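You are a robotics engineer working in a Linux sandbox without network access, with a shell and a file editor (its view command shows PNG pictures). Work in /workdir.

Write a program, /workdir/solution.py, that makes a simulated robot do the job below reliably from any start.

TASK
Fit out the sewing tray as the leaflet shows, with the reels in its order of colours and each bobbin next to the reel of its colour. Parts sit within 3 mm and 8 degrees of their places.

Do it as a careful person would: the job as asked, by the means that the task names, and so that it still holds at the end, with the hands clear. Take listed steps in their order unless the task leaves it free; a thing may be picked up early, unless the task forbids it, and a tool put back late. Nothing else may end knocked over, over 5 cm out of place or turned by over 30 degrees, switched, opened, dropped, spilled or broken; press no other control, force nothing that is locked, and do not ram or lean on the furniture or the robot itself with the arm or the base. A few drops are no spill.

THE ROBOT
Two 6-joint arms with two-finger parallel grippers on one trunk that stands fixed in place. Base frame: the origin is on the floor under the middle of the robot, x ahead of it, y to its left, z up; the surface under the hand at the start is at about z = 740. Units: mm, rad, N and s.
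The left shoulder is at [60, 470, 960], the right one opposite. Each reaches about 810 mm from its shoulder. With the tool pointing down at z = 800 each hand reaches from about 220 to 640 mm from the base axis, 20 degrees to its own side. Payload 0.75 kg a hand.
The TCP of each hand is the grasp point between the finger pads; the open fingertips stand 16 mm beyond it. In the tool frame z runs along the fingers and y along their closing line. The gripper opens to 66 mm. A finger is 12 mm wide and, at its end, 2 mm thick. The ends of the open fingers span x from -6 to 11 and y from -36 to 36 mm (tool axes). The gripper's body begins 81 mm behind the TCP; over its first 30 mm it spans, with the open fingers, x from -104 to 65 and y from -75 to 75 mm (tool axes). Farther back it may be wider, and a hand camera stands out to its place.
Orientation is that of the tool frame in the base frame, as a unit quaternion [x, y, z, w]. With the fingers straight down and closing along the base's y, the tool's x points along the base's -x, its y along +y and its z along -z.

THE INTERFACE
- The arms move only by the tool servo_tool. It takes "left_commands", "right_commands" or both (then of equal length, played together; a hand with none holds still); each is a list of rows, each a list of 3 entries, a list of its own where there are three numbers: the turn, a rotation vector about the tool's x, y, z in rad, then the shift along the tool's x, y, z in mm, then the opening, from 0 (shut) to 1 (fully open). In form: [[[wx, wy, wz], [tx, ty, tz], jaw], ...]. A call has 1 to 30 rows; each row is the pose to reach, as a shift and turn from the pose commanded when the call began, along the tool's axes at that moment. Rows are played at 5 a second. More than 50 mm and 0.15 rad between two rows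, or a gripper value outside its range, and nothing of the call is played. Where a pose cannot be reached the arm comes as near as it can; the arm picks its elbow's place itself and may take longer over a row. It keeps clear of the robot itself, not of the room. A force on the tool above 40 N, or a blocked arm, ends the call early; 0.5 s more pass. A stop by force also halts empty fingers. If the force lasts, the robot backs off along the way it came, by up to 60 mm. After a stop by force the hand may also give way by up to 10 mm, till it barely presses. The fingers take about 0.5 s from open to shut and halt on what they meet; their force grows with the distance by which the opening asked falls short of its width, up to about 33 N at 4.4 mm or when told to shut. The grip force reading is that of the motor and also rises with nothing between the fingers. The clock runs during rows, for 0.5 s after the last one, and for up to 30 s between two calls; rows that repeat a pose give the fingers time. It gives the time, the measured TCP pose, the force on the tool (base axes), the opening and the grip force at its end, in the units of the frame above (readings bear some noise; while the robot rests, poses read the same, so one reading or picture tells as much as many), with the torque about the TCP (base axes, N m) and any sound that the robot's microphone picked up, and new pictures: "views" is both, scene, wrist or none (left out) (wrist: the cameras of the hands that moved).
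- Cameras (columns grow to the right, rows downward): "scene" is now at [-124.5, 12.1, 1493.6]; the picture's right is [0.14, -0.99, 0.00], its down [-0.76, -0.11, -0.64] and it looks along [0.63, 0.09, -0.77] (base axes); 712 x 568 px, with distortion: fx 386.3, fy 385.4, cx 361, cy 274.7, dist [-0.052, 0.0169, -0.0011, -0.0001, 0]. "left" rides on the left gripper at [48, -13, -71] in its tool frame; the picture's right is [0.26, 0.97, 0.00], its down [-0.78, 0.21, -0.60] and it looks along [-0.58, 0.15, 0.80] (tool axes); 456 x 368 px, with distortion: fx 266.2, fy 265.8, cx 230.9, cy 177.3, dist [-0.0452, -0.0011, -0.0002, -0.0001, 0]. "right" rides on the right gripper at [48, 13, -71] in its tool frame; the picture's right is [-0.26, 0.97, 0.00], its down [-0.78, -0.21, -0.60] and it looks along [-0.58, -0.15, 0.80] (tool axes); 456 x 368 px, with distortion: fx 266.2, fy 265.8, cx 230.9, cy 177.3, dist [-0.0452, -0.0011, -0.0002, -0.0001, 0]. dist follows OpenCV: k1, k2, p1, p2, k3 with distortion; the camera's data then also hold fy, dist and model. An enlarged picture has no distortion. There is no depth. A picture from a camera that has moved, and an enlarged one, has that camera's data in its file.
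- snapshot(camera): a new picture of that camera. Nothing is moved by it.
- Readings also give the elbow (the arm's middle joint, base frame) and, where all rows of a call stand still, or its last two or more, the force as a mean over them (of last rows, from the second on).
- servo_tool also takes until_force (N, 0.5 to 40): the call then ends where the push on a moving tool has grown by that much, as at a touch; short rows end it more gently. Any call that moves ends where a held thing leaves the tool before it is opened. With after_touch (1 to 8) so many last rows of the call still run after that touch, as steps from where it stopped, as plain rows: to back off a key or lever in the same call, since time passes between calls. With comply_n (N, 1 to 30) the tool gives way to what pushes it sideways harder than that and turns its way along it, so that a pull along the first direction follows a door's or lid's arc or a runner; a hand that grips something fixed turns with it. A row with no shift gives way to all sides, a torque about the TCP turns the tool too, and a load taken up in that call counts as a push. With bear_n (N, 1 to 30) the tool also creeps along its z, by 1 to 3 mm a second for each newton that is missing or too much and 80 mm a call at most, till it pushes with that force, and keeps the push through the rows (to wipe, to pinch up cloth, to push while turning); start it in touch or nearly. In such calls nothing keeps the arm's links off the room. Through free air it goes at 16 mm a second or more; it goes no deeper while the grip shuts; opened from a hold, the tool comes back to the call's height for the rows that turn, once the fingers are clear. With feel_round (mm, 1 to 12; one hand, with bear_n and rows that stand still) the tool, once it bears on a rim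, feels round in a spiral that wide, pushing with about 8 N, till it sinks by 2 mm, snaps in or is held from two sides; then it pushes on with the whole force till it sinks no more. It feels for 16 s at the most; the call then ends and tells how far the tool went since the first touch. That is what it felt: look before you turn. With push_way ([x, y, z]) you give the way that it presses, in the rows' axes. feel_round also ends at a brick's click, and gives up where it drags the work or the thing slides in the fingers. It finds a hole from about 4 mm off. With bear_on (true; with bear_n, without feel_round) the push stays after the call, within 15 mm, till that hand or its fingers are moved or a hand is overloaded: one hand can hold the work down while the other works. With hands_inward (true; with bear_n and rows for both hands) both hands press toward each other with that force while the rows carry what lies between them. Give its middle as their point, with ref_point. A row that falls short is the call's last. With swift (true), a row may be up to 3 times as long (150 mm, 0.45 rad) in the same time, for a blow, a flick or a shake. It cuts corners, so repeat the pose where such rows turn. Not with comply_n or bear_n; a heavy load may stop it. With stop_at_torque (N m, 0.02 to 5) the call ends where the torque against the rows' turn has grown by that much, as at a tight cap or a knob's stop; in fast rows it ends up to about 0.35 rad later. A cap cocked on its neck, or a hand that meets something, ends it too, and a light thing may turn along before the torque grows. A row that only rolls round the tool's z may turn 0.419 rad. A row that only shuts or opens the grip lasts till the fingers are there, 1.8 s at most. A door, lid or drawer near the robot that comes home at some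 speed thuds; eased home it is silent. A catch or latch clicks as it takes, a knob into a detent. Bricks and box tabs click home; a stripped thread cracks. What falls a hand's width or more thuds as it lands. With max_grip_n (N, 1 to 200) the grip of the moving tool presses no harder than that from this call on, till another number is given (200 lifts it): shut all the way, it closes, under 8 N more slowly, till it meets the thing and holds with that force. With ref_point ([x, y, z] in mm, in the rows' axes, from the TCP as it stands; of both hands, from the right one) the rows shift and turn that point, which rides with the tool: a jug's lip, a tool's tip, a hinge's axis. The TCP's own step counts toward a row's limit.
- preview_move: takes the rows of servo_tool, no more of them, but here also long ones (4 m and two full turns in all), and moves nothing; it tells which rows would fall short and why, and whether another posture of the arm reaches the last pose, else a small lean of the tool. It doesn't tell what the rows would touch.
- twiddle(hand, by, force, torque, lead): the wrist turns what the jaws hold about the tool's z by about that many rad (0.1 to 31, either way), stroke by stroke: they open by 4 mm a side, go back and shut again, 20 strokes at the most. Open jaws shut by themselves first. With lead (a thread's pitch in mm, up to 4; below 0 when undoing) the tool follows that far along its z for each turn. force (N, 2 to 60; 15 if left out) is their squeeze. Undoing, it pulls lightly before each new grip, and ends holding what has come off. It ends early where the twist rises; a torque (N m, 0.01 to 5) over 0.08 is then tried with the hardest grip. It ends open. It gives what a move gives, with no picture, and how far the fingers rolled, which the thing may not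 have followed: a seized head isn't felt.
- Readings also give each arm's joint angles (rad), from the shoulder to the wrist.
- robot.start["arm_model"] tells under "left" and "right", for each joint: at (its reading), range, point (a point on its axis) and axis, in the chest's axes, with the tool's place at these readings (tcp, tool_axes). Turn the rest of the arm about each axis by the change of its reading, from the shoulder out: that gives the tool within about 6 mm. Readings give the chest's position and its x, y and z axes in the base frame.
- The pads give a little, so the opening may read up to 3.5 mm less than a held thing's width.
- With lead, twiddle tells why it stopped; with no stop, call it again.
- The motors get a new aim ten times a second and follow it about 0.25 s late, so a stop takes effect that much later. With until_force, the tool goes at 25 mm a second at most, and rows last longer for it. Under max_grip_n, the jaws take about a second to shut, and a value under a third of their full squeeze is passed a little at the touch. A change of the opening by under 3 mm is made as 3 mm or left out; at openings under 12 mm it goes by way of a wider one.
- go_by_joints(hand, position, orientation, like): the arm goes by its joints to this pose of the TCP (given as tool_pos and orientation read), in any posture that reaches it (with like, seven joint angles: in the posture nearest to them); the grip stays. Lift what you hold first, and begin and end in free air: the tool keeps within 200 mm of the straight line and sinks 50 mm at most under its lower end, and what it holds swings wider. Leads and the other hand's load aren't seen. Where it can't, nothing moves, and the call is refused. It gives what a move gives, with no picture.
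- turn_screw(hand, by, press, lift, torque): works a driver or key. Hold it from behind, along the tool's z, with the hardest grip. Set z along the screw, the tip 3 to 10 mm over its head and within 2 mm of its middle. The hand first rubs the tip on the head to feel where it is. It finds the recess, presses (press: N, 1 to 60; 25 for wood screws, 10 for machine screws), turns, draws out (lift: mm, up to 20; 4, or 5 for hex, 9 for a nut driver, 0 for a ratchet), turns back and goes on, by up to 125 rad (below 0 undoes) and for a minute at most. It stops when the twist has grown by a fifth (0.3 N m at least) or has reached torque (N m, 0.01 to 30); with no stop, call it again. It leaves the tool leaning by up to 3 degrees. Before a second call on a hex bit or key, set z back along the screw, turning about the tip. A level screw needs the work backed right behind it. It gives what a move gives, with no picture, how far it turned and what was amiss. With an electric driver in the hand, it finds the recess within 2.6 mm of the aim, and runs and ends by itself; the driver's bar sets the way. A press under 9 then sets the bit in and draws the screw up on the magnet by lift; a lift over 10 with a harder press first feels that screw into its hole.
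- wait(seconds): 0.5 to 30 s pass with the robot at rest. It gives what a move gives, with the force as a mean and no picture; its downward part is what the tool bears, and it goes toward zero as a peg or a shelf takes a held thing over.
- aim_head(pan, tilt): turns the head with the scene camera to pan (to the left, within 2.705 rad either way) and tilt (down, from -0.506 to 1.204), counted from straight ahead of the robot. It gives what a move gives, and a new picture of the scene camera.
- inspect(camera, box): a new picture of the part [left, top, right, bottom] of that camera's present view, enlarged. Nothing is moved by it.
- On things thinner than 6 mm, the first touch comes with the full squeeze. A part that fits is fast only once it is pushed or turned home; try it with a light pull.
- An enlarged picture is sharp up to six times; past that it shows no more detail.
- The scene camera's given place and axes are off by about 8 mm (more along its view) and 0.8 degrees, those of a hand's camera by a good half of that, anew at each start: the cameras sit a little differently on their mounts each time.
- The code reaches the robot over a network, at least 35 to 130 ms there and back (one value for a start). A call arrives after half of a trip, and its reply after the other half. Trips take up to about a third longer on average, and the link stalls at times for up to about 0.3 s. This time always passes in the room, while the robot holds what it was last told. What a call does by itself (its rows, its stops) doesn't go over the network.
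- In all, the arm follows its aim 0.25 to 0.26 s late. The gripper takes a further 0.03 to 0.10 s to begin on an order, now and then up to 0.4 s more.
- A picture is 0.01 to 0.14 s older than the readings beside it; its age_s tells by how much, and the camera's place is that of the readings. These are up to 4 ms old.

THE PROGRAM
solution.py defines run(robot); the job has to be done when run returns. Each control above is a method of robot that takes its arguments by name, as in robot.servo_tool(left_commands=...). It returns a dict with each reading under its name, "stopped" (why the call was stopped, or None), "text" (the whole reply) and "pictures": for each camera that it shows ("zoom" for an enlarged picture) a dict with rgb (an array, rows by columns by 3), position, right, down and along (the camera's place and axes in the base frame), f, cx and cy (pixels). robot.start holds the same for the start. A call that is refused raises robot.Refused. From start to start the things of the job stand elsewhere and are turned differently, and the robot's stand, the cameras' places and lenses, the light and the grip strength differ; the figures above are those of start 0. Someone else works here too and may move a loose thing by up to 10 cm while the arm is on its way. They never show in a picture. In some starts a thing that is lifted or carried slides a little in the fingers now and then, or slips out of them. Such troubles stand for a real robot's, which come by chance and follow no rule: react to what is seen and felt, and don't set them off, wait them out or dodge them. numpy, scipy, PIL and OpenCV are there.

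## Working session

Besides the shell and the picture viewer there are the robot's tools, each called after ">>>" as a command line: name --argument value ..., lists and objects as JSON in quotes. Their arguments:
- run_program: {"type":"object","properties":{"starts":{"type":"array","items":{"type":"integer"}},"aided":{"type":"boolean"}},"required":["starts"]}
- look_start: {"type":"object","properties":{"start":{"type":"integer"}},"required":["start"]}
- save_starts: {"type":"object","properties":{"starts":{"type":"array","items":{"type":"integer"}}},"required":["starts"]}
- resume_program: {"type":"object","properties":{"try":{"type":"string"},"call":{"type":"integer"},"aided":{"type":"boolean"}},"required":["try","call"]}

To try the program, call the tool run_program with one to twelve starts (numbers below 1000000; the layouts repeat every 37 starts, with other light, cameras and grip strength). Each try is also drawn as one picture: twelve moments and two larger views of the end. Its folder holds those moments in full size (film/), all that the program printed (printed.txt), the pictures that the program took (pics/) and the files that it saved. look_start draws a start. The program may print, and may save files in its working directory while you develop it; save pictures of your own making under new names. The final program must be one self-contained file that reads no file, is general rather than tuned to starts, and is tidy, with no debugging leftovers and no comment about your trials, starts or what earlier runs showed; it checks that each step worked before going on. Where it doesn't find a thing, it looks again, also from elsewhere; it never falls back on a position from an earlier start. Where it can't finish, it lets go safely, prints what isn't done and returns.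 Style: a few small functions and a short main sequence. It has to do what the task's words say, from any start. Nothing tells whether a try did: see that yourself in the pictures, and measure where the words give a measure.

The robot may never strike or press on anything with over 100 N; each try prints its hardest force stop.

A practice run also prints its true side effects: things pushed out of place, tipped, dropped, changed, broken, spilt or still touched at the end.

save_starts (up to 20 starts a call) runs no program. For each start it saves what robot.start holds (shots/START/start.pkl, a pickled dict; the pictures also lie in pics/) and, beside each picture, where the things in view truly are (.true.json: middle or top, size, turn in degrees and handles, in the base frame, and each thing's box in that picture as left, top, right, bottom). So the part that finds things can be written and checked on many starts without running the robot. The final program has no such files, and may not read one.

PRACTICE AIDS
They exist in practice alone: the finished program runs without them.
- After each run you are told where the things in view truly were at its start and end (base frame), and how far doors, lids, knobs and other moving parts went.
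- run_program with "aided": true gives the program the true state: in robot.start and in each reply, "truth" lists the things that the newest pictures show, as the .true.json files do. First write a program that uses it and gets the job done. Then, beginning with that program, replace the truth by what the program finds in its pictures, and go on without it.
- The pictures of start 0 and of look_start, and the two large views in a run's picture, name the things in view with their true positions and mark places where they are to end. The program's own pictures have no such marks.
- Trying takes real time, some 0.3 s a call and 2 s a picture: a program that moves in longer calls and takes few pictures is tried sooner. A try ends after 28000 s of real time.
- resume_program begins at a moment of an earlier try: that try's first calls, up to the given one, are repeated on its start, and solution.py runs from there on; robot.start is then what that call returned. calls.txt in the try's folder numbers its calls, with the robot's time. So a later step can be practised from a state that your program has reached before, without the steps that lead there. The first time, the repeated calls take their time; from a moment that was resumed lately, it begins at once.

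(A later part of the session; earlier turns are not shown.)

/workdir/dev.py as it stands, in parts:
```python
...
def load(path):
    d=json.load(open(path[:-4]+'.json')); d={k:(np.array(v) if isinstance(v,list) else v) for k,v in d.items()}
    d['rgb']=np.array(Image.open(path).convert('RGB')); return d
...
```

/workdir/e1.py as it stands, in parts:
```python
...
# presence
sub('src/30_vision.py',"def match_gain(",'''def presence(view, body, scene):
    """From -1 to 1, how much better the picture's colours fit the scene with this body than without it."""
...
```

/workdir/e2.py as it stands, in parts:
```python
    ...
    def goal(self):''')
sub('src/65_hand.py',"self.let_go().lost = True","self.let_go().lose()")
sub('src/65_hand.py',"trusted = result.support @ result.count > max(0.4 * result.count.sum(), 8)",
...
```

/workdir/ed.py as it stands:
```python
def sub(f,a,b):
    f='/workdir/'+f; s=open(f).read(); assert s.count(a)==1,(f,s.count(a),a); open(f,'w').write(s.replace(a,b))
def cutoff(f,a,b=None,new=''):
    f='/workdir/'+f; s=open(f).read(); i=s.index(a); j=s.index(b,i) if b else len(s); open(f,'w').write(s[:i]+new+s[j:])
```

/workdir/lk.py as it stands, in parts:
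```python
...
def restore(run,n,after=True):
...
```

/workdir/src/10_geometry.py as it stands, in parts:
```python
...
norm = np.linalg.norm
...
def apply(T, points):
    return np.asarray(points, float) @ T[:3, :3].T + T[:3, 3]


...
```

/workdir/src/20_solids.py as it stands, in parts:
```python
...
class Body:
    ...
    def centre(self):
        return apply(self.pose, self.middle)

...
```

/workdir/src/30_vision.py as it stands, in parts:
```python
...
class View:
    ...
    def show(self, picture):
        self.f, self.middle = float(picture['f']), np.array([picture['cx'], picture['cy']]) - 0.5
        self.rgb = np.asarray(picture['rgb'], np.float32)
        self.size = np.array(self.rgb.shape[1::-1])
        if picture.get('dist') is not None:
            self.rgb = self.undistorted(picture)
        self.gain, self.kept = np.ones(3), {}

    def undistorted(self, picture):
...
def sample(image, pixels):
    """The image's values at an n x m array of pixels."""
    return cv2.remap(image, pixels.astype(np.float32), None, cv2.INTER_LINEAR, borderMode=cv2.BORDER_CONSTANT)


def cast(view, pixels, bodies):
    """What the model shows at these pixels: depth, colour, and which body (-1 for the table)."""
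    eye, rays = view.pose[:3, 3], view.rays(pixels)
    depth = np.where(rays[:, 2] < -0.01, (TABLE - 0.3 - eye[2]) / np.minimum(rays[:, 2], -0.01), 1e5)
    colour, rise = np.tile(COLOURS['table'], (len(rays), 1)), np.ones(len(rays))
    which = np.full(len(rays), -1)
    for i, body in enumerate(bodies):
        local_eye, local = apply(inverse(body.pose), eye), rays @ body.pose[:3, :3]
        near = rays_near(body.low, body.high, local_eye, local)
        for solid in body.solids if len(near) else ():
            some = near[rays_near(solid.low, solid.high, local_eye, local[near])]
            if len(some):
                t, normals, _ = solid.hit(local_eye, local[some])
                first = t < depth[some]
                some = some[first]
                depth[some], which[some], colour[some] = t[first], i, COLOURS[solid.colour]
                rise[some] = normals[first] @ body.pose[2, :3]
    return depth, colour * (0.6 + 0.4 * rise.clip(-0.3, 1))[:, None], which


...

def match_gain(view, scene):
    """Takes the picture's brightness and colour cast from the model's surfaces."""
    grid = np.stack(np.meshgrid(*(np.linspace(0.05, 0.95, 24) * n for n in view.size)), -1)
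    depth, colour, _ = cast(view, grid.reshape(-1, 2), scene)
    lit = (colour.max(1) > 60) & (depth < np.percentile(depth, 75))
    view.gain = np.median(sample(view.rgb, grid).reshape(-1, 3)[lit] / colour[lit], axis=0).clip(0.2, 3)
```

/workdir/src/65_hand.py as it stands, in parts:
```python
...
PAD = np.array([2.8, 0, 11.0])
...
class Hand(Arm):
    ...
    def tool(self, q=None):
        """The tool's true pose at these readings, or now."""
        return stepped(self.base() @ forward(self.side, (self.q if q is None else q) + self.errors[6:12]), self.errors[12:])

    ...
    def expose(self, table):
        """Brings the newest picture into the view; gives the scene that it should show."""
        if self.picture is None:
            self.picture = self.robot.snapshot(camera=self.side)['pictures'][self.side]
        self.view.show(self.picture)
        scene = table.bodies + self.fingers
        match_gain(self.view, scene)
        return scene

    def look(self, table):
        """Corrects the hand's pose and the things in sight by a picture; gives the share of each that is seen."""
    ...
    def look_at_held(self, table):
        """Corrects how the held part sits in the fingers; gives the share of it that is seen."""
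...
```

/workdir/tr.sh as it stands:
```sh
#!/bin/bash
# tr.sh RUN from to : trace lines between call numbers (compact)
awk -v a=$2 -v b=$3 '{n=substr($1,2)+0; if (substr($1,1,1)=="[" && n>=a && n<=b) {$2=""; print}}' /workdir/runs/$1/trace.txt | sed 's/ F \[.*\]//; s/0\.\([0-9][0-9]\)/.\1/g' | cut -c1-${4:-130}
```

>>> run_program --starts '[40,43,58,73,70,53,64,46]' --aided true

```text
start 40: the program ran to its end; ended at 1407 s after 747 calls; force stops 0; side effects: none; picture: runs/024_start40/film.png
truly, at the start (base frame, mm): sewing tray middle [600.0, -62.0, 761.0], turned -86.0 degrees; long divider middle [444.0, 15.0, 757.0], turned -80.0 degrees; short divider middle [365.0, 1.0, 757.0], turned -80.0 degrees; short divider middle [405.0, 8.0, 757.0], turned -80.0 degrees; bobbin rail middle [347.0, 175.0, 761.0], turned -115.0 degrees; cotton reel middle [554.0, 294.0, 761.0], turned 84.0 degrees; wound bobbin middle [446.0, 214.0, 746.0], turned 39.0 degrees; cotton reel middle [622.0, 146.0, 761.0], turned -146.0 degrees; wound bobbin middle [436.0, 384.0, 746.0], turned -153.0 degrees; cotton reel middle [730.0, 255.0, 761.0], turned -151.0 degrees; wound bobbin middle [579.0, 203.0, 746.0], turned -75.0 degrees; cotton reel middle [657.0, 215.0, 761.0], turned 77.0 degrees; wound bobbin middle [551.0, 140.0, 746.0], turned 112.0 degrees; cotton reel middle [601.0, 284.0, 761.0], turned -93.0 degrees; wound bobbin middle [349.0, 297.0, 746.0], turned 136.0 degrees; pincushion middle [500.0, -303.0, 765.0], turned -56.0 degrees
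truly, at the end (base frame, mm): sewing tray middle [572.0, -66.0, 761.0], turned -86.0 degrees; long divider middle [572.0, -66.0, 760.0], turned -86.0 degrees; short divider middle [578.0, -153.0, 760.0], turned -176.0 degrees; short divider middle [574.0, -93.0, 760.0], turned -176.0 degrees; bobbin rail middle [538.0, -8.0, 769.0], turned -86.0 degrees; cotton reel middle [594.0, 64.0, 769.0], turned -1.0 degrees; wound bobbin middle [533.0, 60.0, 786.0], turned -32.0 degrees; cotton reel middle [595.0, 30.0, 769.0], turned -156.0 degrees; wound bobbin middle [535.0, 26.0, 786.0], turned -105.0 degrees; cotton reel middle [598.0, -5.0, 769.0], turned -176.0 degrees; wound bobbin middle [538.0, -8.0, 786.0], turned -161.0 degrees; cotton reel middle [600.0, -38.0, 769.0], turned 7.0 degrees; wound bobbin middle [539.0, -41.0, 786.0], turned 116.0 degrees; cotton reel middle [602.0, -72.0, 769.0], turned 150.0 degrees; wound bobbin middle [541.0, -76.0, 786.0], turned -159.0 degrees; pincushion middle [606.0, -121.0, 773.0], turned 49.0 degrees
Not done: nothing

start 43: the program ran to its end; ended at 1805 s after 962 calls; force stops 0; side effects: none; picture: runs/024_start43/film.png
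truly, at the start (base frame, mm): sewing tray middle [589.0, -51.0, 761.0], turned -95.0 degrees; long divider middle [398.0, -104.0, 757.0], turned -82.0 degrees; short divider middle [319.0, -115.0, 757.0], turned -82.0 degrees; short divider middle [358.0, -109.0, 757.0], turned -82.0 degrees; bobbin rail middle [331.0, 155.0, 761.0], turned 64.0 degrees; cotton reel middle [457.0, 186.0, 761.0], turned 110.0 degrees; wound bobbin middle [478.0, 249.0, 746.0], turned -120.0 degrees; cotton reel middle [687.0, 147.0, 761.0], turned 38.0 degrees; wound bobbin middle [452.0, 369.0, 746.0], turned -144.0 degrees; cotton reel middle [601.0, 317.0, 761.0], turned -1.0 degrees; wound bobbin middle [552.0, 251.0, 746.0], turned 171.0 degrees; cotton reel middle [547.0, 193.0, 761.0], turned 171.0 degrees; wound bobbin middle [477.0, -43.0, 746.0], turned 115.0 degrees; cotton reel middle [611.0, 185.0, 761.0], turned -73.0 degrees; wound bobbin middle [414.0, 253.0, 746.0], turned -89.0 degrees; pincushion middle [453.0, -448.0, 765.0], turned -163.0 degrees
truly, at the end (base frame, mm): sewing tray middle [581.0, -42.0, 761.0], turned -95.0 degrees; long divider middle [581.0, -42.0, 760.0], turned -95.0 degrees; short divider middle [573.0, -129.0, 760.0], turned -5.0 degrees; short divider middle [579.0, -69.0, 760.0], turned 175.0 degrees; bobbin rail middle [556.0, 21.0, 769.0], turned 85.0 degrees; cotton reel middle [621.0, 83.0, 769.0], turned 148.0 degrees; wound bobbin middle [562.0, 89.0, 786.0], turned 175.0 degrees; cotton reel middle [619.0, 49.0, 769.0], turned 33.0 degrees; wound bobbin middle [559.0, 55.0, 786.0], turned 106.0 degrees; cotton reel middle [616.0, 15.0, 769.0], turned -82.0 degrees; wound bobbin middle [556.0, 22.0, 786.0], turned -180.0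 degrees; cotton reel middle [613.0, -18.0, 769.0], turned -179.0 degrees; wound bobbin middle [553.0, -12.0, 786.0], turned 94.0 degrees; cotton reel middle [610.0, -52.0, 769.0], turned -171.0 degrees; wound bobbin middle [549.0, -46.0, 786.0], turned -50.0 degrees; pincushion middle [605.0, -102.0, 773.0], turned -35.0 degrees
long divider: the tray is not where it should be
long divider: the tray is not where it should be
long divider: the tray is not where it should be
blue reel: it is not where it should be
Not done: nothing

start 58: the program ran to its end; ended at 1485 s after 792 calls; force stops 0; side effects: none; picture: runs/024_start58/film.png
truly, at the start (base frame, mm): sewing tray middle [599.0, -44.0, 761.0], turned -76.0 degrees; long divider middle [425.0, -61.0, 757.0], turned -79.0 degrees; short divider middle [346.0, -76.0, 757.0], turned -79.0 degrees; short divider middle [386.0, -68.0, 757.0], turned -79.0 degrees; bobbin rail middle [328.0, 279.0, 761.0], turned -95.0 degrees; cotton reel middle [477.0, 328.0, 761.0], turned 103.0 degrees; wound bobbin middle [432.0, 125.0, 746.0], turned -180.0 degrees; cotton reel middle [497.0, 175.0, 761.0], turned -151.0 degrees; wound bobbin middle [562.0, 341.0, 746.0], turned -62.0 degrees; cotton reel middle [723.0, 303.0, 761.0], turned -29.0 degrees; wound bobbin middle [521.0, 226.0, 746.0], turned -10.0 degrees; cotton reel middle [600.0, 193.0, 761.0], turned 62.0 degrees; wound bobbin middle [557.0, 148.0, 746.0], turned 86.0 degrees; cotton reel middle [631.0, 254.0, 761.0], turned 110.0 degrees; wound bobbin middle [435.0, 166.0, 746.0], turned -79.0 degrees; pincushion middle [677.0, -308.0, 765.0], turned 103.0 degrees
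truly, at the end (base frame, mm): sewing tray middle [572.0, -47.0, 761.0], turned -78.0 degrees; long divider middle [572.0, -47.0, 760.0], turned -78.0 degrees; short divider middle [590.0, -132.0, 760.0], turned -168.0 degrees; short divider middle [578.0, -74.0, 760.0], turned -168.0 degrees; bobbin rail middle [530.0, 6.0, 769.0], turned 102.0 degrees; cotton reel middle [575.0, 84.0, 769.0], turned -19.0 degrees; wound bobbin middle [516.0, 71.0, 786.0], turned -167.0 degrees; cotton reel middle [582.0, 51.0, 769.0], turned -138.0 degrees; wound bobbin middle [523.0, 38.0, 786.0], turned -64.0 degrees; cotton reel middle [589.0, 18.0, 769.0], turned -76.0 degrees; wound bobbin middle [530.0, 5.0, 786.0], turned 33.0 degrees; cotton reel middle [596.0, -16.0, 769.0], turned 75.0 degrees; wound bobbin middle [537.0, -28.0, 786.0], turned 99.0 degrees; cotton reel middle [603.0, -49.0, 769.0], turned 27.0 degrees; wound bobbin middle [544.0, -61.0, 786.0], turned -37.0 degrees; pincushion middle [615.0, -97.0, 773.0], turned 162.0 degrees
long divider: the tray is not where it should be
long divider: the tray is not where it should be
long divider: the tray is not where it should be
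Not done: nothing

start 73: the program ran to its end; ended at 1762 s after 899 calls; force stops 0; side effects: none; picture: runs/024_start73/film.png
truly, at the start (base frame, mm): sewing tray middle [539.0, -138.0, 761.0], turned 72.0 degrees; long divider middle [389.0, -67.0, 757.0], turned -87.0 degrees; short divider middle [309.0, -71.0, 757.0], turned -87.0 degrees; short divider middle [349.0, -69.0, 757.0], turned -87.0 degrees; bobbin rail middle [307.0, 94.0, 761.0], turned 92.0 degrees; cotton reel middle [363.0, 266.0, 761.0], turned 8.0 degrees; wound bobbin middle [474.0, 60.0, 746.0], turned 90.0 degrees; cotton reel middle [534.0, 138.0, 761.0], turned 178.0 degrees; wound bobbin middle [331.0, 221.0, 746.0], turned -23.0 degrees; cotton reel middle [515.0, 267.0, 761.0], turned -33.0 degrees; wound bobbin middle [409.0, 135.0, 746.0], turned 36.0 degrees; cotton reel middle [604.0, 155.0, 761.0], turned -35.0 degrees; wound bobbin middle [552.0, 78.0, 746.0], turned -133.0 degrees; cotton reel middle [577.0, 259.0, 761.0], turned -106.0 degrees; wound bobbin middle [420.0, 318.0, 746.0], turned 158.0 degrees; pincushion middle [605.0, -500.0, 765.0], turned -72.0 degrees
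truly, at the end (base frame, mm): sewing tray middle [518.0, -141.0, 761.0], turned 72.0 degrees; long divider middle [518.0, -141.0, 760.0], turned 72.0 degrees; short divider middle [544.0, -58.0, 760.0], turned -18.0 degrees; short divider middle [527.0, -115.0, 760.0], turned 162.0 degrees; bobbin rail middle [527.0, -207.0, 769.0], turned 72.0 degrees; cotton reel middle [449.0, -254.0, 769.0], turned -39.0 degrees; wound bobbin middle [506.0, -272.0, 786.0], turned 146.0 degrees; cotton reel middle [460.0, -221.0, 769.0], turned -21.0 degrees; wound bobbin middle [516.0, -239.0, 786.0], turned 108.0 degrees; cotton reel middle [470.0, -189.0, 769.0], turned -141.0 degrees; wound bobbin middle [527.0, -207.0, 786.0], turned 48.0 degrees; cotton reel middle [482.0, -157.0, 769.0], turned -53.0 degrees; wound bobbin middle [537.0, -175.0, 786.0], turned 109.0 degrees; cotton reel middle [492.0, -125.0, 769.0], turned -115.0 degrees; wound bobbin middle [548.0, -142.0, 786.0], turned 180.0 degrees; pincushion middle [507.0, -77.0, 773.0], turned -48.0 degrees
blue reel: it is not where it should be
Not done: nothing

start 70: the program ran to its end; ended at 1531 s after 807 calls; force stops 0; side effects: none; picture: runs/024_start70/film.png
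truly, at the start (base frame, mm): sewing tray middle [522.0, 112.0, 761.0], turned -91.0 degrees; long divider middle [394.0, 106.0, 757.0], turned -85.0 degrees; short divider middle [314.0, 99.0, 757.0], turned -85.0 degrees; short divider middle [354.0, 103.0, 757.0], turned -85.0 degrees; bobbin rail middle [245.0, 270.0, 761.0], turned 90.0 degrees; cotton reel middle [483.0, 316.0, 761.0], turned 98.0 degrees; wound bobbin middle [345.0, 374.0, 746.0], turned 25.0 degrees; cotton reel middle [637.0, 76.0, 761.0], turned -44.0 degrees; wound bobbin middle [471.0, 505.0, 746.0], turned 83.0 degrees; cotton reel middle [569.0, 451.0, 761.0], turned 78.0 degrees; wound bobbin middle [450.0, 402.0, 746.0], turned -165.0 degrees; cotton reel middle [573.0, 343.0, 761.0], turned 96.0 degrees; wound bobbin middle [433.0, 344.0, 746.0], turned 7.0 degrees; cotton reel middle [756.0, 297.0, 761.0], turned 9.0 degrees; wound bobbin middle [408.0, 433.0, 746.0], turned 57.0 degrees; pincushion middle [608.0, -138.0, 765.0], turned -142.0 degrees
truly, at the end (base frame, mm): sewing tray middle [522.0, 112.0, 761.0], turned -91.0 degrees; long divider middle [522.0, 112.0, 760.0], turned -91.0 degrees; short divider middle [520.0, 25.0, 760.0], turned 179.0 degrees; short divider middle [521.0, 85.0, 760.0], turned -1.0 degrees; bobbin rail middle [494.0, 173.0, 769.0], turned -91.0 degrees; cotton reel middle [555.0, 239.0, 769.0], turned -23.0 degrees; wound bobbin middle [495.0, 241.0, 786.0], turned 143.0 degrees; cotton reel middle [554.0, 205.0, 769.0], turned -120.0 degrees; wound bobbin middle [495.0, 207.0, 786.0], turned 111.0 degrees; cotton reel middle [554.0, 171.0, 769.0], turned 31.0 degrees; wound bobbin middle [494.0, 173.0, 786.0], turned -32.0 degrees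; cotton reel middle [553.0, 137.0, 769.0], turned 50.0 degrees; wound bobbin middle [494.0, 139.0, 786.0], turned 155.0 degrees; cotton reel middle [552.0, 103.0, 769.0], turned -62.0 degrees; wound bobbin middle [492.0, 105.0, 786.0], turned 160.0 degrees; pincushion middle [551.0, 54.0, 773.0], turned -166.0 degrees
Not done: nothing

start 53: the program ran to its end; ended at 1716 s after 938 calls; force stops 0; side effects: none; picture: runs/024_start53/film.png
truly, at the start (base frame, mm): sewing tray middle [575.0, -149.0, 761.0], turned -109.0 degrees; long divider middle [405.0, -79.0, 757.0], turned -89.0 degrees; short divider middle [325.0, -80.0, 757.0], turned -89.0 degrees; short divider middle [365.0, -79.0, 757.0], turned -89.0 degrees; bobbin rail middle [333.0, 88.0, 761.0], turned 65.0 degrees; cotton reel middle [416.0, 166.0, 761.0], turned -137.0 degrees; wound bobbin middle [419.0, 117.0, 746.0], turned 33.0 degrees; cotton reel middle [588.0, 82.0, 761.0], turned -74.0 degrees; wound bobbin middle [614.0, 369.0, 746.0], turned -157.0 degrees; cotton reel middle [612.0, 276.0, 761.0], turned -117.0 degrees; wound bobbin middle [593.0, 184.0, 746.0], turned 111.0 degrees; cotton reel middle [531.0, 123.0, 761.0], turned 94.0 degrees; wound bobbin middle [502.0, 47.0, 746.0], turned 105.0 degrees; cotton reel middle [641.0, 146.0, 761.0], turned 97.0 degrees; wound bobbin middle [467.0, 224.0, 746.0], turned 133.0 degrees; pincushion middle [662.0, -441.0, 765.0], turned 82.0 degrees
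truly, at the end (base frame, mm): sewing tray middle [574.0, -146.0, 761.0], turned -110.0 degrees; long divider middle [574.0, -146.0, 760.0], turned -110.0 degrees; short divider middle [544.0, -229.0, 760.0], turned 161.0 degrees; short divider middle [565.0, -172.0, 760.0], turned 161.0 degrees; bobbin rail middle [566.0, -79.0, 769.0], turned 71.0 degrees; cotton reel middle [646.0, -35.0, 769.0], turned -155.0 degrees; wound bobbin middle [588.0, -15.0, 786.0], turned 42.0 degrees; cotton reel middle [634.0, -67.0, 769.0], turned 162.0 degrees; wound bobbin middle [577.0, -47.0, 786.0], turned 139.0 degrees; cotton reel middle [622.0, -100.0, 769.0], turned 163.0 degrees; wound bobbin middle [565.0, -79.0, 786.0], turned 63.0 degrees; cotton reel middle [611.0, -132.0, 769.0], turned 89.0 degrees; wound bobbin middle [554.0, -111.0, 786.0], turned 116.0 degrees; cotton reel middle [600.0, -164.0, 769.0], turned 54.0 degrees; wound bobbin middle [543.0, -143.0, 786.0], turned 82.0 degrees; pincushion middle [583.0, -210.0, 773.0], turned 101.0 degrees
Not done: nothing

start 64: the program ran to its end; ended at 1873 s after 965 calls; force stops 0; side effects: none; picture: runs/024_start64/film.png
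truly, at the start (base frame, mm): sewing tray middle [509.0, -22.0, 761.0], turned 103.0 degrees; long divider middle [376.0, -13.0, 757.0], turned -92.0 degrees; short divider middle [296.0, -11.0, 757.0], turned -92.0 degrees; short divider middle [336.0, -12.0, 757.0], turned -92.0 degrees; bobbin rail middle [372.0, 330.0, 761.0], turned 166.0 degrees; cotton reel middle [501.0, 368.0, 761.0], turned -81.0 degrees; wound bobbin middle [304.0, 94.0, 746.0], turned 119.0 degrees; cotton reel middle [623.0, 184.0, 761.0], turned -160.0 degrees; wound bobbin middle [435.0, 428.0, 746.0], turned 57.0 degrees; cotton reel middle [682.0, 319.0, 761.0], turned -13.0 degrees; wound bobbin middle [371.0, 204.0, 746.0], turned -152.0 degrees; cotton reel middle [533.0, 188.0, 761.0], turned 61.0 degrees; wound bobbin middle [318.0, 151.0, 746.0], turned 73.0 degrees; cotton reel middle [568.0, 251.0, 761.0], turned 162.0 degrees; wound bobbin middle [281.0, 195.0, 746.0], turned 17.0 degrees; pincushion middle [496.0, -540.0, 765.0], turned 142.0 degrees
truly, at the end (base frame, mm): sewing tray middle [511.0, -24.0, 761.0], turned 104.0 degrees; long divider middle [511.0, -24.0, 760.0], turned 104.0 degrees; short divider middle [490.0, 61.0, 760.0], turned 14.0 degrees; short divider middle [504.0, 3.0, 760.0], turned -166.0 degrees; bobbin rail middle [554.0, -75.0, 769.0], turned -76.0 degrees; cotton reel middle [512.0, -155.0, 769.0], turned -83.0 degrees; wound bobbin middle [571.0, -141.0, 786.0], turned 88.0 degrees; cotton reel middle [504.0, -123.0, 769.0], turned 124.0 degrees; wound bobbin middle [562.0, -108.0, 786.0], turned 131.0 degrees; cotton reel middle [496.0, -90.0, 769.0], turned -30.0 degrees; wound bobbin middle [554.0, -75.0, 786.0], turned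 -93.0 degrees; cotton reel middle [488.0, -56.0, 769.0], turned -16.0 degrees; wound bobbin middle [546.0, -42.0, 786.0], turned 57.0 degrees; cotton reel middle [481.0, -23.0, 769.0], turned 146.0 degrees; wound bobbin middle [281.0, 195.0, 746.0], turned 17.0 degrees; pincushion middle [468.0, 25.0, 773.0], turned 134.0 degrees
purple bobbin: it is not where it should be
purple bobbin: it is not where it should be
purple bobbin: it is not where it should be
purple bobbin: it is not where it should be
purple bobbin: it is not where it should be
purple bobbin: it is not where it should be
needle case: a pose is out of reach
needle case: a pose is out of reach
Not done: purple bobbin

start 46: the program ran to its end; ended at 1417 s after 737 calls; force stops 0; side effects: none; picture: runs/024_start46/film.png
truly, at the start (base frame, mm): sewing tray middle [534.0, -119.0, 761.0], turned -72.0 degrees; long divider middle [359.0, -107.0, 757.0], turned -75.0 degrees; short divider middle [282.0, -127.0, 757.0], turned -75.0 degrees; short divider middle [321.0, -117.0, 757.0], turned -75.0 degrees; bobbin rail middle [301.0, 269.0, 761.0], turned -98.0 degrees; cotton reel middle [554.0, 295.0, 761.0], turned 163.0 degrees; wound bobbin middle [353.0, 139.0, 746.0], turned 80.0 degrees; cotton reel middle [567.0, 135.0, 761.0], turned 170.0 degrees; wound bobbin middle [558.0, 349.0, 746.0], turned -102.0 degrees; cotton reel middle [613.0, 391.0, 761.0], turned -156.0 degrees; wound bobbin middle [399.0, 156.0, 746.0], turned -13.0 degrees; cotton reel middle [485.0, 85.0, 761.0], turned 71.0 degrees; wound bobbin middle [460.0, 152.0, 746.0], turned -60.0 degrees; cotton reel middle [548.0, 195.0, 761.0], turned -73.0 degrees; wound bobbin middle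 [405.0, 115.0, 746.0], turned 92.0 degrees; pincushion middle [601.0, -369.0, 765.0], turned -84.0 degrees
truly, at the end (base frame, mm): sewing tray middle [534.0, -115.0, 761.0], turned -72.0 degrees; long divider middle [534.0, -115.0, 760.0], turned -72.0 degrees; short divider middle [561.0, -198.0, 760.0], turned -162.0 degrees; short divider middle [543.0, -141.0, 760.0], turned 18.0 degrees; bobbin rail middle [487.0, -67.0, 769.0], turned 108.0 degrees; cotton reel middle [523.0, 16.0, 769.0], turned 76.0 degrees; wound bobbin middle [465.0, -3.0, 786.0], turned -22.0 degrees; cotton reel middle [533.0, -16.0, 769.0], turned 172.0 degrees; wound bobbin middle [475.0, -35.0, 786.0], turned 141.0 degrees; cotton reel middle [544.0, -49.0, 769.0], turned -168.0 degrees; wound bobbin middle [486.0, -67.0, 786.0], turned 49.0 degrees; cotton reel middle [555.0, -80.0, 769.0], turned 119.0 degrees; wound bobbin middle [498.0, -100.0, 786.0], turned -13.0 degrees; cotton reel middle [566.0, -113.0, 769.0], turned -116.0 degrees; wound bobbin middle [508.0, -132.0, 786.0], turned 140.0 degrees; pincushion middle [581.0, -160.0, 773.0], turned 4.0 degrees
Not done: nothing
```

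```bash
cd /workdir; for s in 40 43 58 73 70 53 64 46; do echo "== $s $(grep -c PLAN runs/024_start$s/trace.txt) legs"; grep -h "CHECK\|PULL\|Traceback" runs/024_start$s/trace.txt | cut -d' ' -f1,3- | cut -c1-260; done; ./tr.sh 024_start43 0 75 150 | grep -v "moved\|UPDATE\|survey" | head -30
```

```text
== 40 23 legs
[27 PULL 30
[46 PULLED -28.0 -5.4 0.0 | -0 0 -2
[747 CHECK worst 1.7 green bobbin:-1.2,-1.2,-0.4 t0 y0; purple bobbin:-0.2,-1.6,-0.4 t0 y0; canister:unseen; ribbon:unseen; block:unseen; thimble:unseen; needle case:unseen
== 43 27 legs
[27 PULL 25
[41 PULL 25
[56 PULL 25
[89 PULL 25
[108 PULLED -20.0 -3.3 0.0 | -0 0 -6
[962 CHECK worst 2.0 yellow bobbin:-1.6,-0.5,-0.4 t0 y0; green bobbin:-1.4,-0.5,-0.4 t0 y0; purple bobbin:-1.2,-1.5,-0.4 t0 y0; canister:unseen; ribbon:unseen; block:unseen; thimble:unseen; needle case:unseen
== 58 21 legs
[27 PULL 30
[41 PULL 30
[56 PULL 30
[89 PULL 30
[108 PULLED -26.2 -4.2 -0.0 | -0 0 -12
[792 CHECK worst 1.7 pincushion:0.3,1.7,0.2 t0 y0; canister:unseen; ribbon:unseen; block:unseen; thimble:unseen; needle case:unseen
== 73 30 legs
[97 PULL 25
[117 PULLED -22.7 -1.3 0.0 | 0 -0 -2
[899 CHECK worst 1.6 blue bobbin:0.2,1.6,-0.4 t0 y0; green bobbin:-0.5,1.4,-0.4 t0 y0; canister:unseen; ribbon:unseen; block:unseen; thimble:unseen; needle case:unseen
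== 70 27 legs
[807 CHECK worst 1.6 blue bobbin:-0.5,1.3,-0.4 t0 y0; green bobbin:-0.5,1.5,-0.4 t0 y0; canister:unseen; ribbon:unseen; block:unseen; thimble:unseen; needle case:unseen
== 53 27 legs
[938 CHECK worst 1.7 red bobbin:0.1,-1.6,-0.4 t0 y0; yellow bobbin:0.1,-1.4,-0.4 t0 y0; canister:unseen; ribbon:unseen; block:unseen; thimble:unseen; needle case:unseen
== 64 32 legs
[965 CHECK worst 33.9 purple bobbin:-33.9,0.4,-0.4 t0 y0; canister:unseen; ribbon:unseen; block:unseen; thimble:unseen; needle case:unseen
== 46 21 legs
[737 CHECK worst 1.4 blue bobbin:-0.3,-1.4,-0.4 t0 y0; canister:unseen; ribbon:unseen; block:unseen; thimble:unseen; needle case:unseen
[11  look 2 l corr -5.7 -4.3 -1.2 | -4 4 5 trat:.92 racr:1.00 lond:.68 redr:.98 grer:.89 purr:.83 greb:1.00
[13  look 3 l corr 0.4 0.5 -0.4 | -2 -3 -4 trat:.91 racr:.47 lond:.83 shod:.92 shod:.92 rair:.94 greb:.98
[17  look 4 l corr 0.1 -0.2 -0.5 | -6 -3 -3 trat:.79 racr:1.00 lond:.72 redr:.95 grer:.85 rair:.77 redb:1.00 yelb:.68 purb:.97
[21  look 5 r corr 2.7 -7.5 -1.0 | 11 9 -30 trat:.86 greb:1.00 ribr:.96 neec:.97
[23  look 6 r corr 0.7 -0.2 -0.2 | -1 -1 -1 trat:.89 racr:.31 lond:.87 greb:1.00
[27  look 7 r corr 0.6 -0.4 -0.3 | 2 5 -2 trat:.96 racr:.56 lond:.69 greb:.99 neec:.95
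[27  PULL 25
[29  look 8 r corr -0.2 0.5 0.6 | -2 2 1 trat:.77 racr:.43 lond:.90 shod:.95 greb:.91
[30  reach 1 miss 1.4 0.8 0.5 -2.0 | -0 2 -4 run-in 0 w 19.8
[31  look 9 r corr -0.1 -0.1 0.1 | 1 -0 -1 trat:.44 racr:.72 lond:.94 greb:1.00
[31  TRAYLOOK False 0.0 0.0 0.0 | 0 0 0
[31  TROUBLE the tray is not where it should be
[41  PULL 25
[44  look 11 r corr -0.0 0.1 0.5 | -2 2 0 trat:.76 racr:.39 lond:.91 shod:.98 greb:.93
[45  reach 1 miss 1.5 -0.2 -1.3 1.3 | 2 -3 2 run-in 0 w 19.8
[46  look 12 r corr 0.1 -0.1 -0.0 | 0 -0 -0 trat:.44 racr:.75 lond:.93 greb:.99
[46  TRAYLOOK False 0.0 0.0 0.0 | 0 0 0
[46  TROUBLE the tray is not where it should be
[56  PULL 25
[59  look 14 r corr -0.0 0.2 0.3 | -1 1 -1 trat:.77 racr:.51 lond:.91 shod:.99 greb:.89
[60  reach 1 miss 1.0 0.8 -0.1 1.1 | -5 -1 -4 run-in 0 w 19.8
[61  look 15 r corr -0.2 -0.2 -0.0 | -0 -1 0 trat:.44 racr:.83 lond:.92 greb:.99
[61  TRAYLOOK False 0.0 0.0 0.0 | 0 0 0
[61  TROUBLE the tray is not where it should be
[73  look 17 l corr -6.0 -4.4 -1.2 | -4 4 5 trat:.92 racr:1.00 lond:.65 redr:.98 grer:.87 purr:.84 greb:1.00
[75  look 18 l corr 0.7 0.3 -0.2 | -2 -2 -3 trat:.92 racr:.50 lond:.87 shod:.97 shod:.99 rair:.96 greb:.99
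```

```bash
cd /workdir && python3 - <<'E'
import pickle
s=pickle.load(open('runs/024_start46/endtruth.pkl','rb')); print(len(s),[t['name'][:9] for t in s][16:])
L=pickle.load(open('runs/024_start46/calls.pkl','rb')); print([(c[0],c[1]) for c in L[-4:]])
n={}
for i,c in enumerate(L):
    for t in c[2].get('truth',[]): n.setdefault(t['name'],[]).append(i)
print({k:(len(v),v[-1]) for k,v in n.items()})
E
grep -n "purple bobbin" runs/024_start64/trace.txt | head -8 | cut -c1-140; awk '/PLAN purple bobbin/{c++} c==1' runs/024_start64/trace.txt | head -12 | cut -c1-200
```

```text
64 ['sewing tr', 'long divi', 'short div', 'short div', 'bobbin ra', 'cotton re', 'wound bob', 'cotton re', 'wound bob', 'cotton re', 'wound bob', 'cotton re', 'wound bob', 'cotton re', 'wound bob', 'pincushio', 'sewing tr', 'long divi', 'short div', 'short div', 'bobbin ra', 'cotton re', 'wound bob', 'cotton re', 'wound bob', 'cotton re', 'wound bob', 'cotton re', 'wound bob', 'cotton re', 'wound bob', 'pincushio', 'sewing tr', 'long divi', 'short div', 'short div', 'bobbin ra', 'cotton re', 'wound bob', 'cotton re', 'wound bob', 'cotton re', 'wound bob', 'cotton re', 'wound bob', 'cotton re', 'wound bob', 'pincushio']
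[('aim_head', {'pan': 0, 'tilt': 0.8}), ('inspect', {'camera': 'scene', 'box': [401, 263, 441, 298]}), ('inspect', {'camera': 'scene', 'box': [415, 263, 441, 294]}), ('inspect', {'camera': 'scene', 'box': [351, 272, 405, 312]})]
{'sewing tray': (737, 736), 'long divider': (737, 736), 'short divider': (1474, 736), 'bobbin rail': (737, 736), 'cotton reel': (3685, 736), 'wound bobbin': (3685, 736), 'pincushion': (737, 736)}
555:[529 999s] PLAN purple bobbin left tilt -30 cost 0.1 grip [-0.    0.   10.44] from [281.18 194.93 740.  ] 
559:[535 1009s]   presence -0.16 purple bobbin
565:[544 1020s] PLAN purple bobbin left tilt -30 cost 0.1 grip [-0.    0.   10.44] from [281.68 195.86 740.  ] 
569:[548 1026s]   presence -0.18 purple bobbin
573:[557 1037s] PLAN purple bobbin left tilt -30 cost 0.1 grip [-0.   -0.   10.44] from [281.71 195.9  740.  ] 
577:[561 1043s]   presence -0.23 purple bobbin
587:[588 1091s] PLAN purple bobbin left tilt -30 cost 0.2 grip [-0.    0.   10.44] from [281.65 195.98 740.  ] 
591:[594 1100s]   presence -0.23 purple bobbin
[529 999s] PLAN purple bobbin left tilt -30 cost 0.1 grip [-0.    0.   10.44] from [281.18 194.93 740.  ] 
[533 1007s]   look 203 l corr 1.1 -0.6 0.7 | 2 1 -2 purb:0.64
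[534 1008s]   reach 1 miss 2.2 1.5 -0.1 3.2 | 4 -10 8 run-in 0 w 34.1
[535 1009s]   look 204 l corr 0.0 0.0 0.0 | 0 0 0 purb:0.00
[535 1009s]   presence -0.16 purple bobbin
[535 1009s] TROUBLE it is not where it should be
[544 1018s] survey 205
[544 1019s] UPDATE lond:p0.27 rair:p0.36 shod:p0.47 shod:p0.67 blob:0.91 pinp:0.89 canc:0.87 ribr:0.95 neec:0.93 redr:p0.52 blur:p0.31 yelr:p0.53 grer:p0.40 purr:p0.38 thit:0.80 redb:p0.68 blub:p0.63 
[544 1019s]    moved tray 508.9 -25.7 740.0 | -0 -0 1799 -> 511.0 -27.6 740.0 | -0 -0 1808 
[544 1019s]    moved rack 333.3 -11.7 740.0 | 0 -0 -1605 -> 335.1 -14.6 740.0 | 0 -0 -1602 
```

```bash
cd /workdir && export OMP_NUM_THREADS=1 && python3 lk.py 024_start64 203 -204; awk '/PLAN purple bobbin/{c++} c>=2 && c<=6' runs/024_start64/trace.txt | grep "PLAN\|purb:\|presence" | grep -v UPDATE | cut -c1-110 | head -20
```

```text
[544 1020s] PLAN purple bobbin left tilt -30 cost 0.1 grip [-0.    0.   10.44] from [281.68 195.86 740.  ] 
[546 1024s]   look 206 l corr 0.2 -0.1 0.2 | 0 0 -0 purb:0.62
[548 1026s]   look 207 l corr 0.0 0.0 0.0 | 0 0 0 purb:0.00
[548 1026s]   presence -0.18 purple bobbin
[557 1037s] PLAN purple bobbin left tilt -30 cost 0.1 grip [-0.   -0.   10.44] from [281.71 195.9  740.  ] 
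[559 1041s]   look 209 l corr -0.0 -0.2 0.1 | 0 -0 -0 purb:0.65
[561 1043s]   look 210 l corr 0.0 0.0 0.0 | 0 0 0 purb:0.00
[561 1043s]   presence -0.23 purple bobbin
[588 1091s] PLAN purple bobbin left tilt -30 cost 0.2 grip [-0.    0.   10.44] from [281.65 195.98 740.  ] 
[592 1098s]   look 218 l corr 0.4 0.8 0.4 | -1 -0 -1 purb:0.63
[594 1100s]   look 219 l corr 0.0 0.0 0.0 | 0 0 0 purb:0.00
[594 1100s]   presence -0.23 purple bobbin
[603 1111s] PLAN purple bobbin left tilt -30 cost 0.1 grip [-0.    0.   10.44] from [282.63 195.39 740.  ] 
[605 1114s]   look 221 l corr 0.1 0.4 0.2 | -0 -0 -0 purb:0.62
[607 1116s]   look 222 l corr 0.0 0.0 0.0 | 0 0 0 purb:0.00
[607 1116s]   presence -0.23 purple bobbin
[616 1127s] PLAN purple bobbin left tilt -30 cost 0.1 grip [-0.   -0.   10.44] from [282.81 195.24 740.  ] 
[618 1130s]   look 224 l corr 0.3 0.2 0.3 | 0 -0 -1 purb:0.54
[620 1132s]   look 225 l corr 0.0 0.0 0.0 | 0 0 0 purb:0.00
[620 1132s]   presence -0.19 purple bobbin
```

View /workdir/v/a.png

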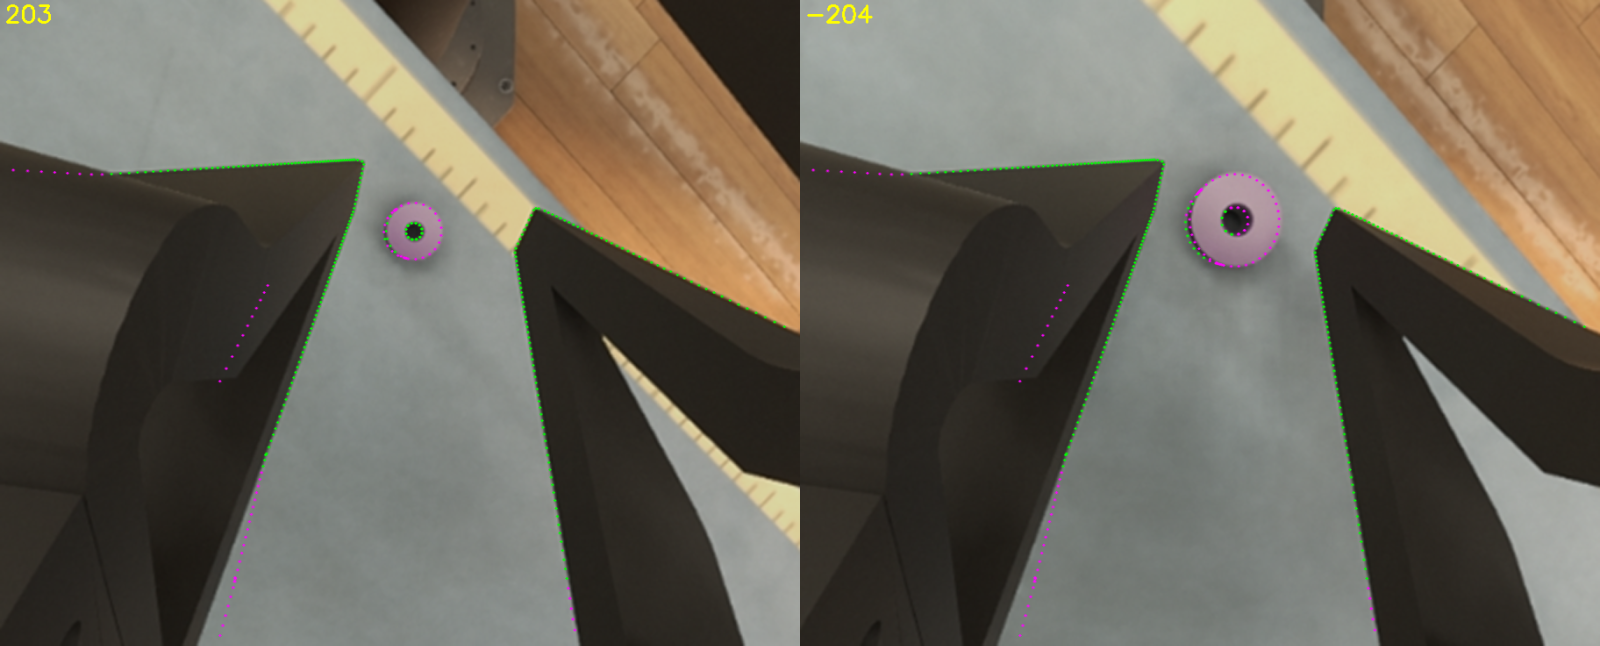

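```bash
cd /workdir && export OMP_NUM_THREADS=1 && python3 - <<'E'
from ed import *
sub('src/30_vision.py','''        self.gain, self.kept = np.ones(3), {}
''','''        self.gain, self.glare, self.kept = np.ones(3), {}, {}
''')
sub('src/30_vision.py','''    return depth, colour * (0.6 + 0.4 * rise.clip(-0.3, 1))[:, None], which
''','''    glare = np.array([view.glare.get(body, 0) for body in bodies] + [0])[which] * rise.clip(0)
    return depth, colour * (0.6 + 0.4 * rise.clip(-0.3, 1))[:, None] + glare[:, None], which
''')
cutoff('src/30_vision.py','def match_gain(',None,'''def match_light(view, scene):
    """Takes the picture's brightness and colour cast from the model's surfaces, and how much glare pales each body."""
    grid = np.stack(np.meshgrid(*(np.linspace(0.05, 0.95, n // 8) * n for n in view.size)), -1)
    depth, colour, which = cast(view, grid.reshape(-1, 2), scene)
    seen, lit = sample(view.rgb, grid).reshape(-1, 3), (colour.max(1) > 60) & (depth < np.percentile(depth, 75))
    view.gain = np.median(seen[lit] / colour[lit], axis=0).clip(0.2, 3)
    excess = np.median(seen / view.gain - colour, axis=1)
    view.glare = {scene[i]: np.clip(np.median(excess[which == i]) - GLARE0, 0, 70) for i in np.unique(which[which >= 0])}
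GLARE0=8
''')
sub('src/65_hand.py','match_gain(','match_light(')
E
cat > t58.py <<'E'
"""effect of glare model on saved looks"""
from lk import *
import core,glob,random
from multiprocessing import Pool
G=match_light.__globals__
def one(a):
    run,n=a; out=[]
    for g0 in (999,8):
        G['GLARE0']=g0; h,T=restore(run,n,False); b=h.tool(); r=h.look(T); hs=h.look_at_held(T) if h.held else None
        near=min(r,key=lambda x:norm(x.centre()-apply(h.tool(),PAD))) if r else None
        out.append(({k.name:(v,h.view.glare.get(k,0)) for k,v in r.items()},apply(h.tool(),PAD),hs,h.held and (h.held.name,h.view.glare.get(h.held,0))))
    return run,n,out
if __name__=='__main__':
    random.seed(1); A=[(f.split('/')[1],int(f[-7:-4])) for f in sorted(glob.glob('runs/024_*/look*.pkl'))]; A=[a for a in A if a[1]>8]
    A=random.sample(A,260)+[('024_start64',204),('024_start64',203),('024_start43',9)]
    with Pool(2) as p: R=p.map(one,A)
    pickle.dump(R,open('v/glare.pkl','wb'))
    D={}
    for run,n,(a,b) in R:
        for k in a[0]:
            if k in b[0]: D.setdefault(k.split()[-1],[]).append((a[0][k][0],*b[0][k]))
        if a[2] is not None: D.setdefault('H'+a[3][0].split()[-1],[]).append((a[2],b[2],b[3][1]))
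    for k,v in D.items():
        v=np.array(v); print('%-12s n%4d mean %.2f -> %.2f  up>.1: %d down>.1: %d glare>10: %d'%(k,len(v),*v.mean(0)[:2],(v[:,1]-v[:,0]>.1).sum(),(v[:,1]-v[:,0]<-.1).sum(),(v[:,2]>10).sum()))
    print('shift',np.percentile([norm(a[1]-b[1]) for _,_,(a,b) in R],[50,90,99,100]).round(2))
    for r in R[-3:]: print(r[0],r[1],[{k:np.round(v,2).tolist() for k,v in list(o[0].items())[:1]} for o in r[2]])
E
time python3 t58.py
```

```text
tray         n 197 mean 0.67 -> 0.67  up>.1: 0 down>.1: 2 glare>10: 5
rack         n  96 mean 0.84 -> 0.84  up>.1: 1 down>.1: 1 glare>10: 46
divider      n 272 mean 0.81 -> 0.81  up>.1: 2 down>.1: 1 glare>10: 34
rail         n  88 mean 0.54 -> 0.55  up>.1: 2 down>.1: 1 glare>10: 15
bobbin       n 203 mean 0.74 -> 0.75  up>.1: 13 down>.1: 6 glare>10: 64
pincushion   n  52 mean 0.72 -> 0.71  up>.1: 0 down>.1: 1 glare>10: 2
canister     n  41 mean 0.73 -> 0.73  up>.1: 1 down>.1: 0 glare>10: 11
Hribbon      n   8 mean 0.74 -> 0.74  up>.1: 0 down>.1: 0 glare>10: 1
reel         n 271 mean 0.72 -> 0.72  up>.1: 1 down>.1: 0 glare>10: 50
Hbobbin      n  20 mean 0.62 -> 0.63  up>.1: 0 down>.1: 0 glare>10: 3
ribbon       n  46 mean 0.86 -> 0.86  up>.1: 0 down>.1: 0 glare>10: 16
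block        n  40 mean 0.80 -> 0.82  up>.1: 3 down>.1: 0 glare>10: 10
Hthimble     n   7 mean 0.52 -> 0.51  up>.1: 0 down>.1: 0 glare>10: 0
thimble      n  15 mean 0.73 -> 0.71  up>.1: 0 down>.1: 1 glare>10: 6
case         n  18 mean 0.84 -> 0.84  up>.1: 0 down>.1: 0 glare>10: 1
Hcanister    n   3 mean 0.72 -> 0.72  up>.1: 0 down>.1: 0 glare>10: 0
Hreel        n  33 mean 0.89 -> 0.89  up>.1: 0 down>.1: 0 glare>10: 4
Hdivider     n  43 mean 0.83 -> 0.82  up>.1: 0 down>.1: 0 glare>10: 14
Hblock       n   7 mean 0.82 -> 0.83  up>.1: 0 down>.1: 0 glare>10: 0
Hcase        n   2 mean 0.68 -> 0.66  up>.1: 0 down>.1: 0 glare>10: 0
Hrail        n   4 mean 0.58 -> 0.59  up>.1: 0 down>.1: 0 glare>10: 2
Hpincushion  n   1 mean 0.70 -> 0.69  up>.1: 0 down>.1: 0 glare>10: 0
shift [0.01 0.03 0.13 0.41]
024_start64 204 [{'purple bobbin': [0.0, 0.0]}, {'purple bobbin': [0.45, 30.59]}]
024_start64 203 [{'purple bobbin': [0.64, 0.0]}, {'purple bobbin': [0.71, 15.99]}]
024_start43 9 [{'tray': [0.44, 0.0]}, {'tray': [0.44, 0.0]}]
real	1m16.541s
user	2m28.231s
sys	0m0.729s
```

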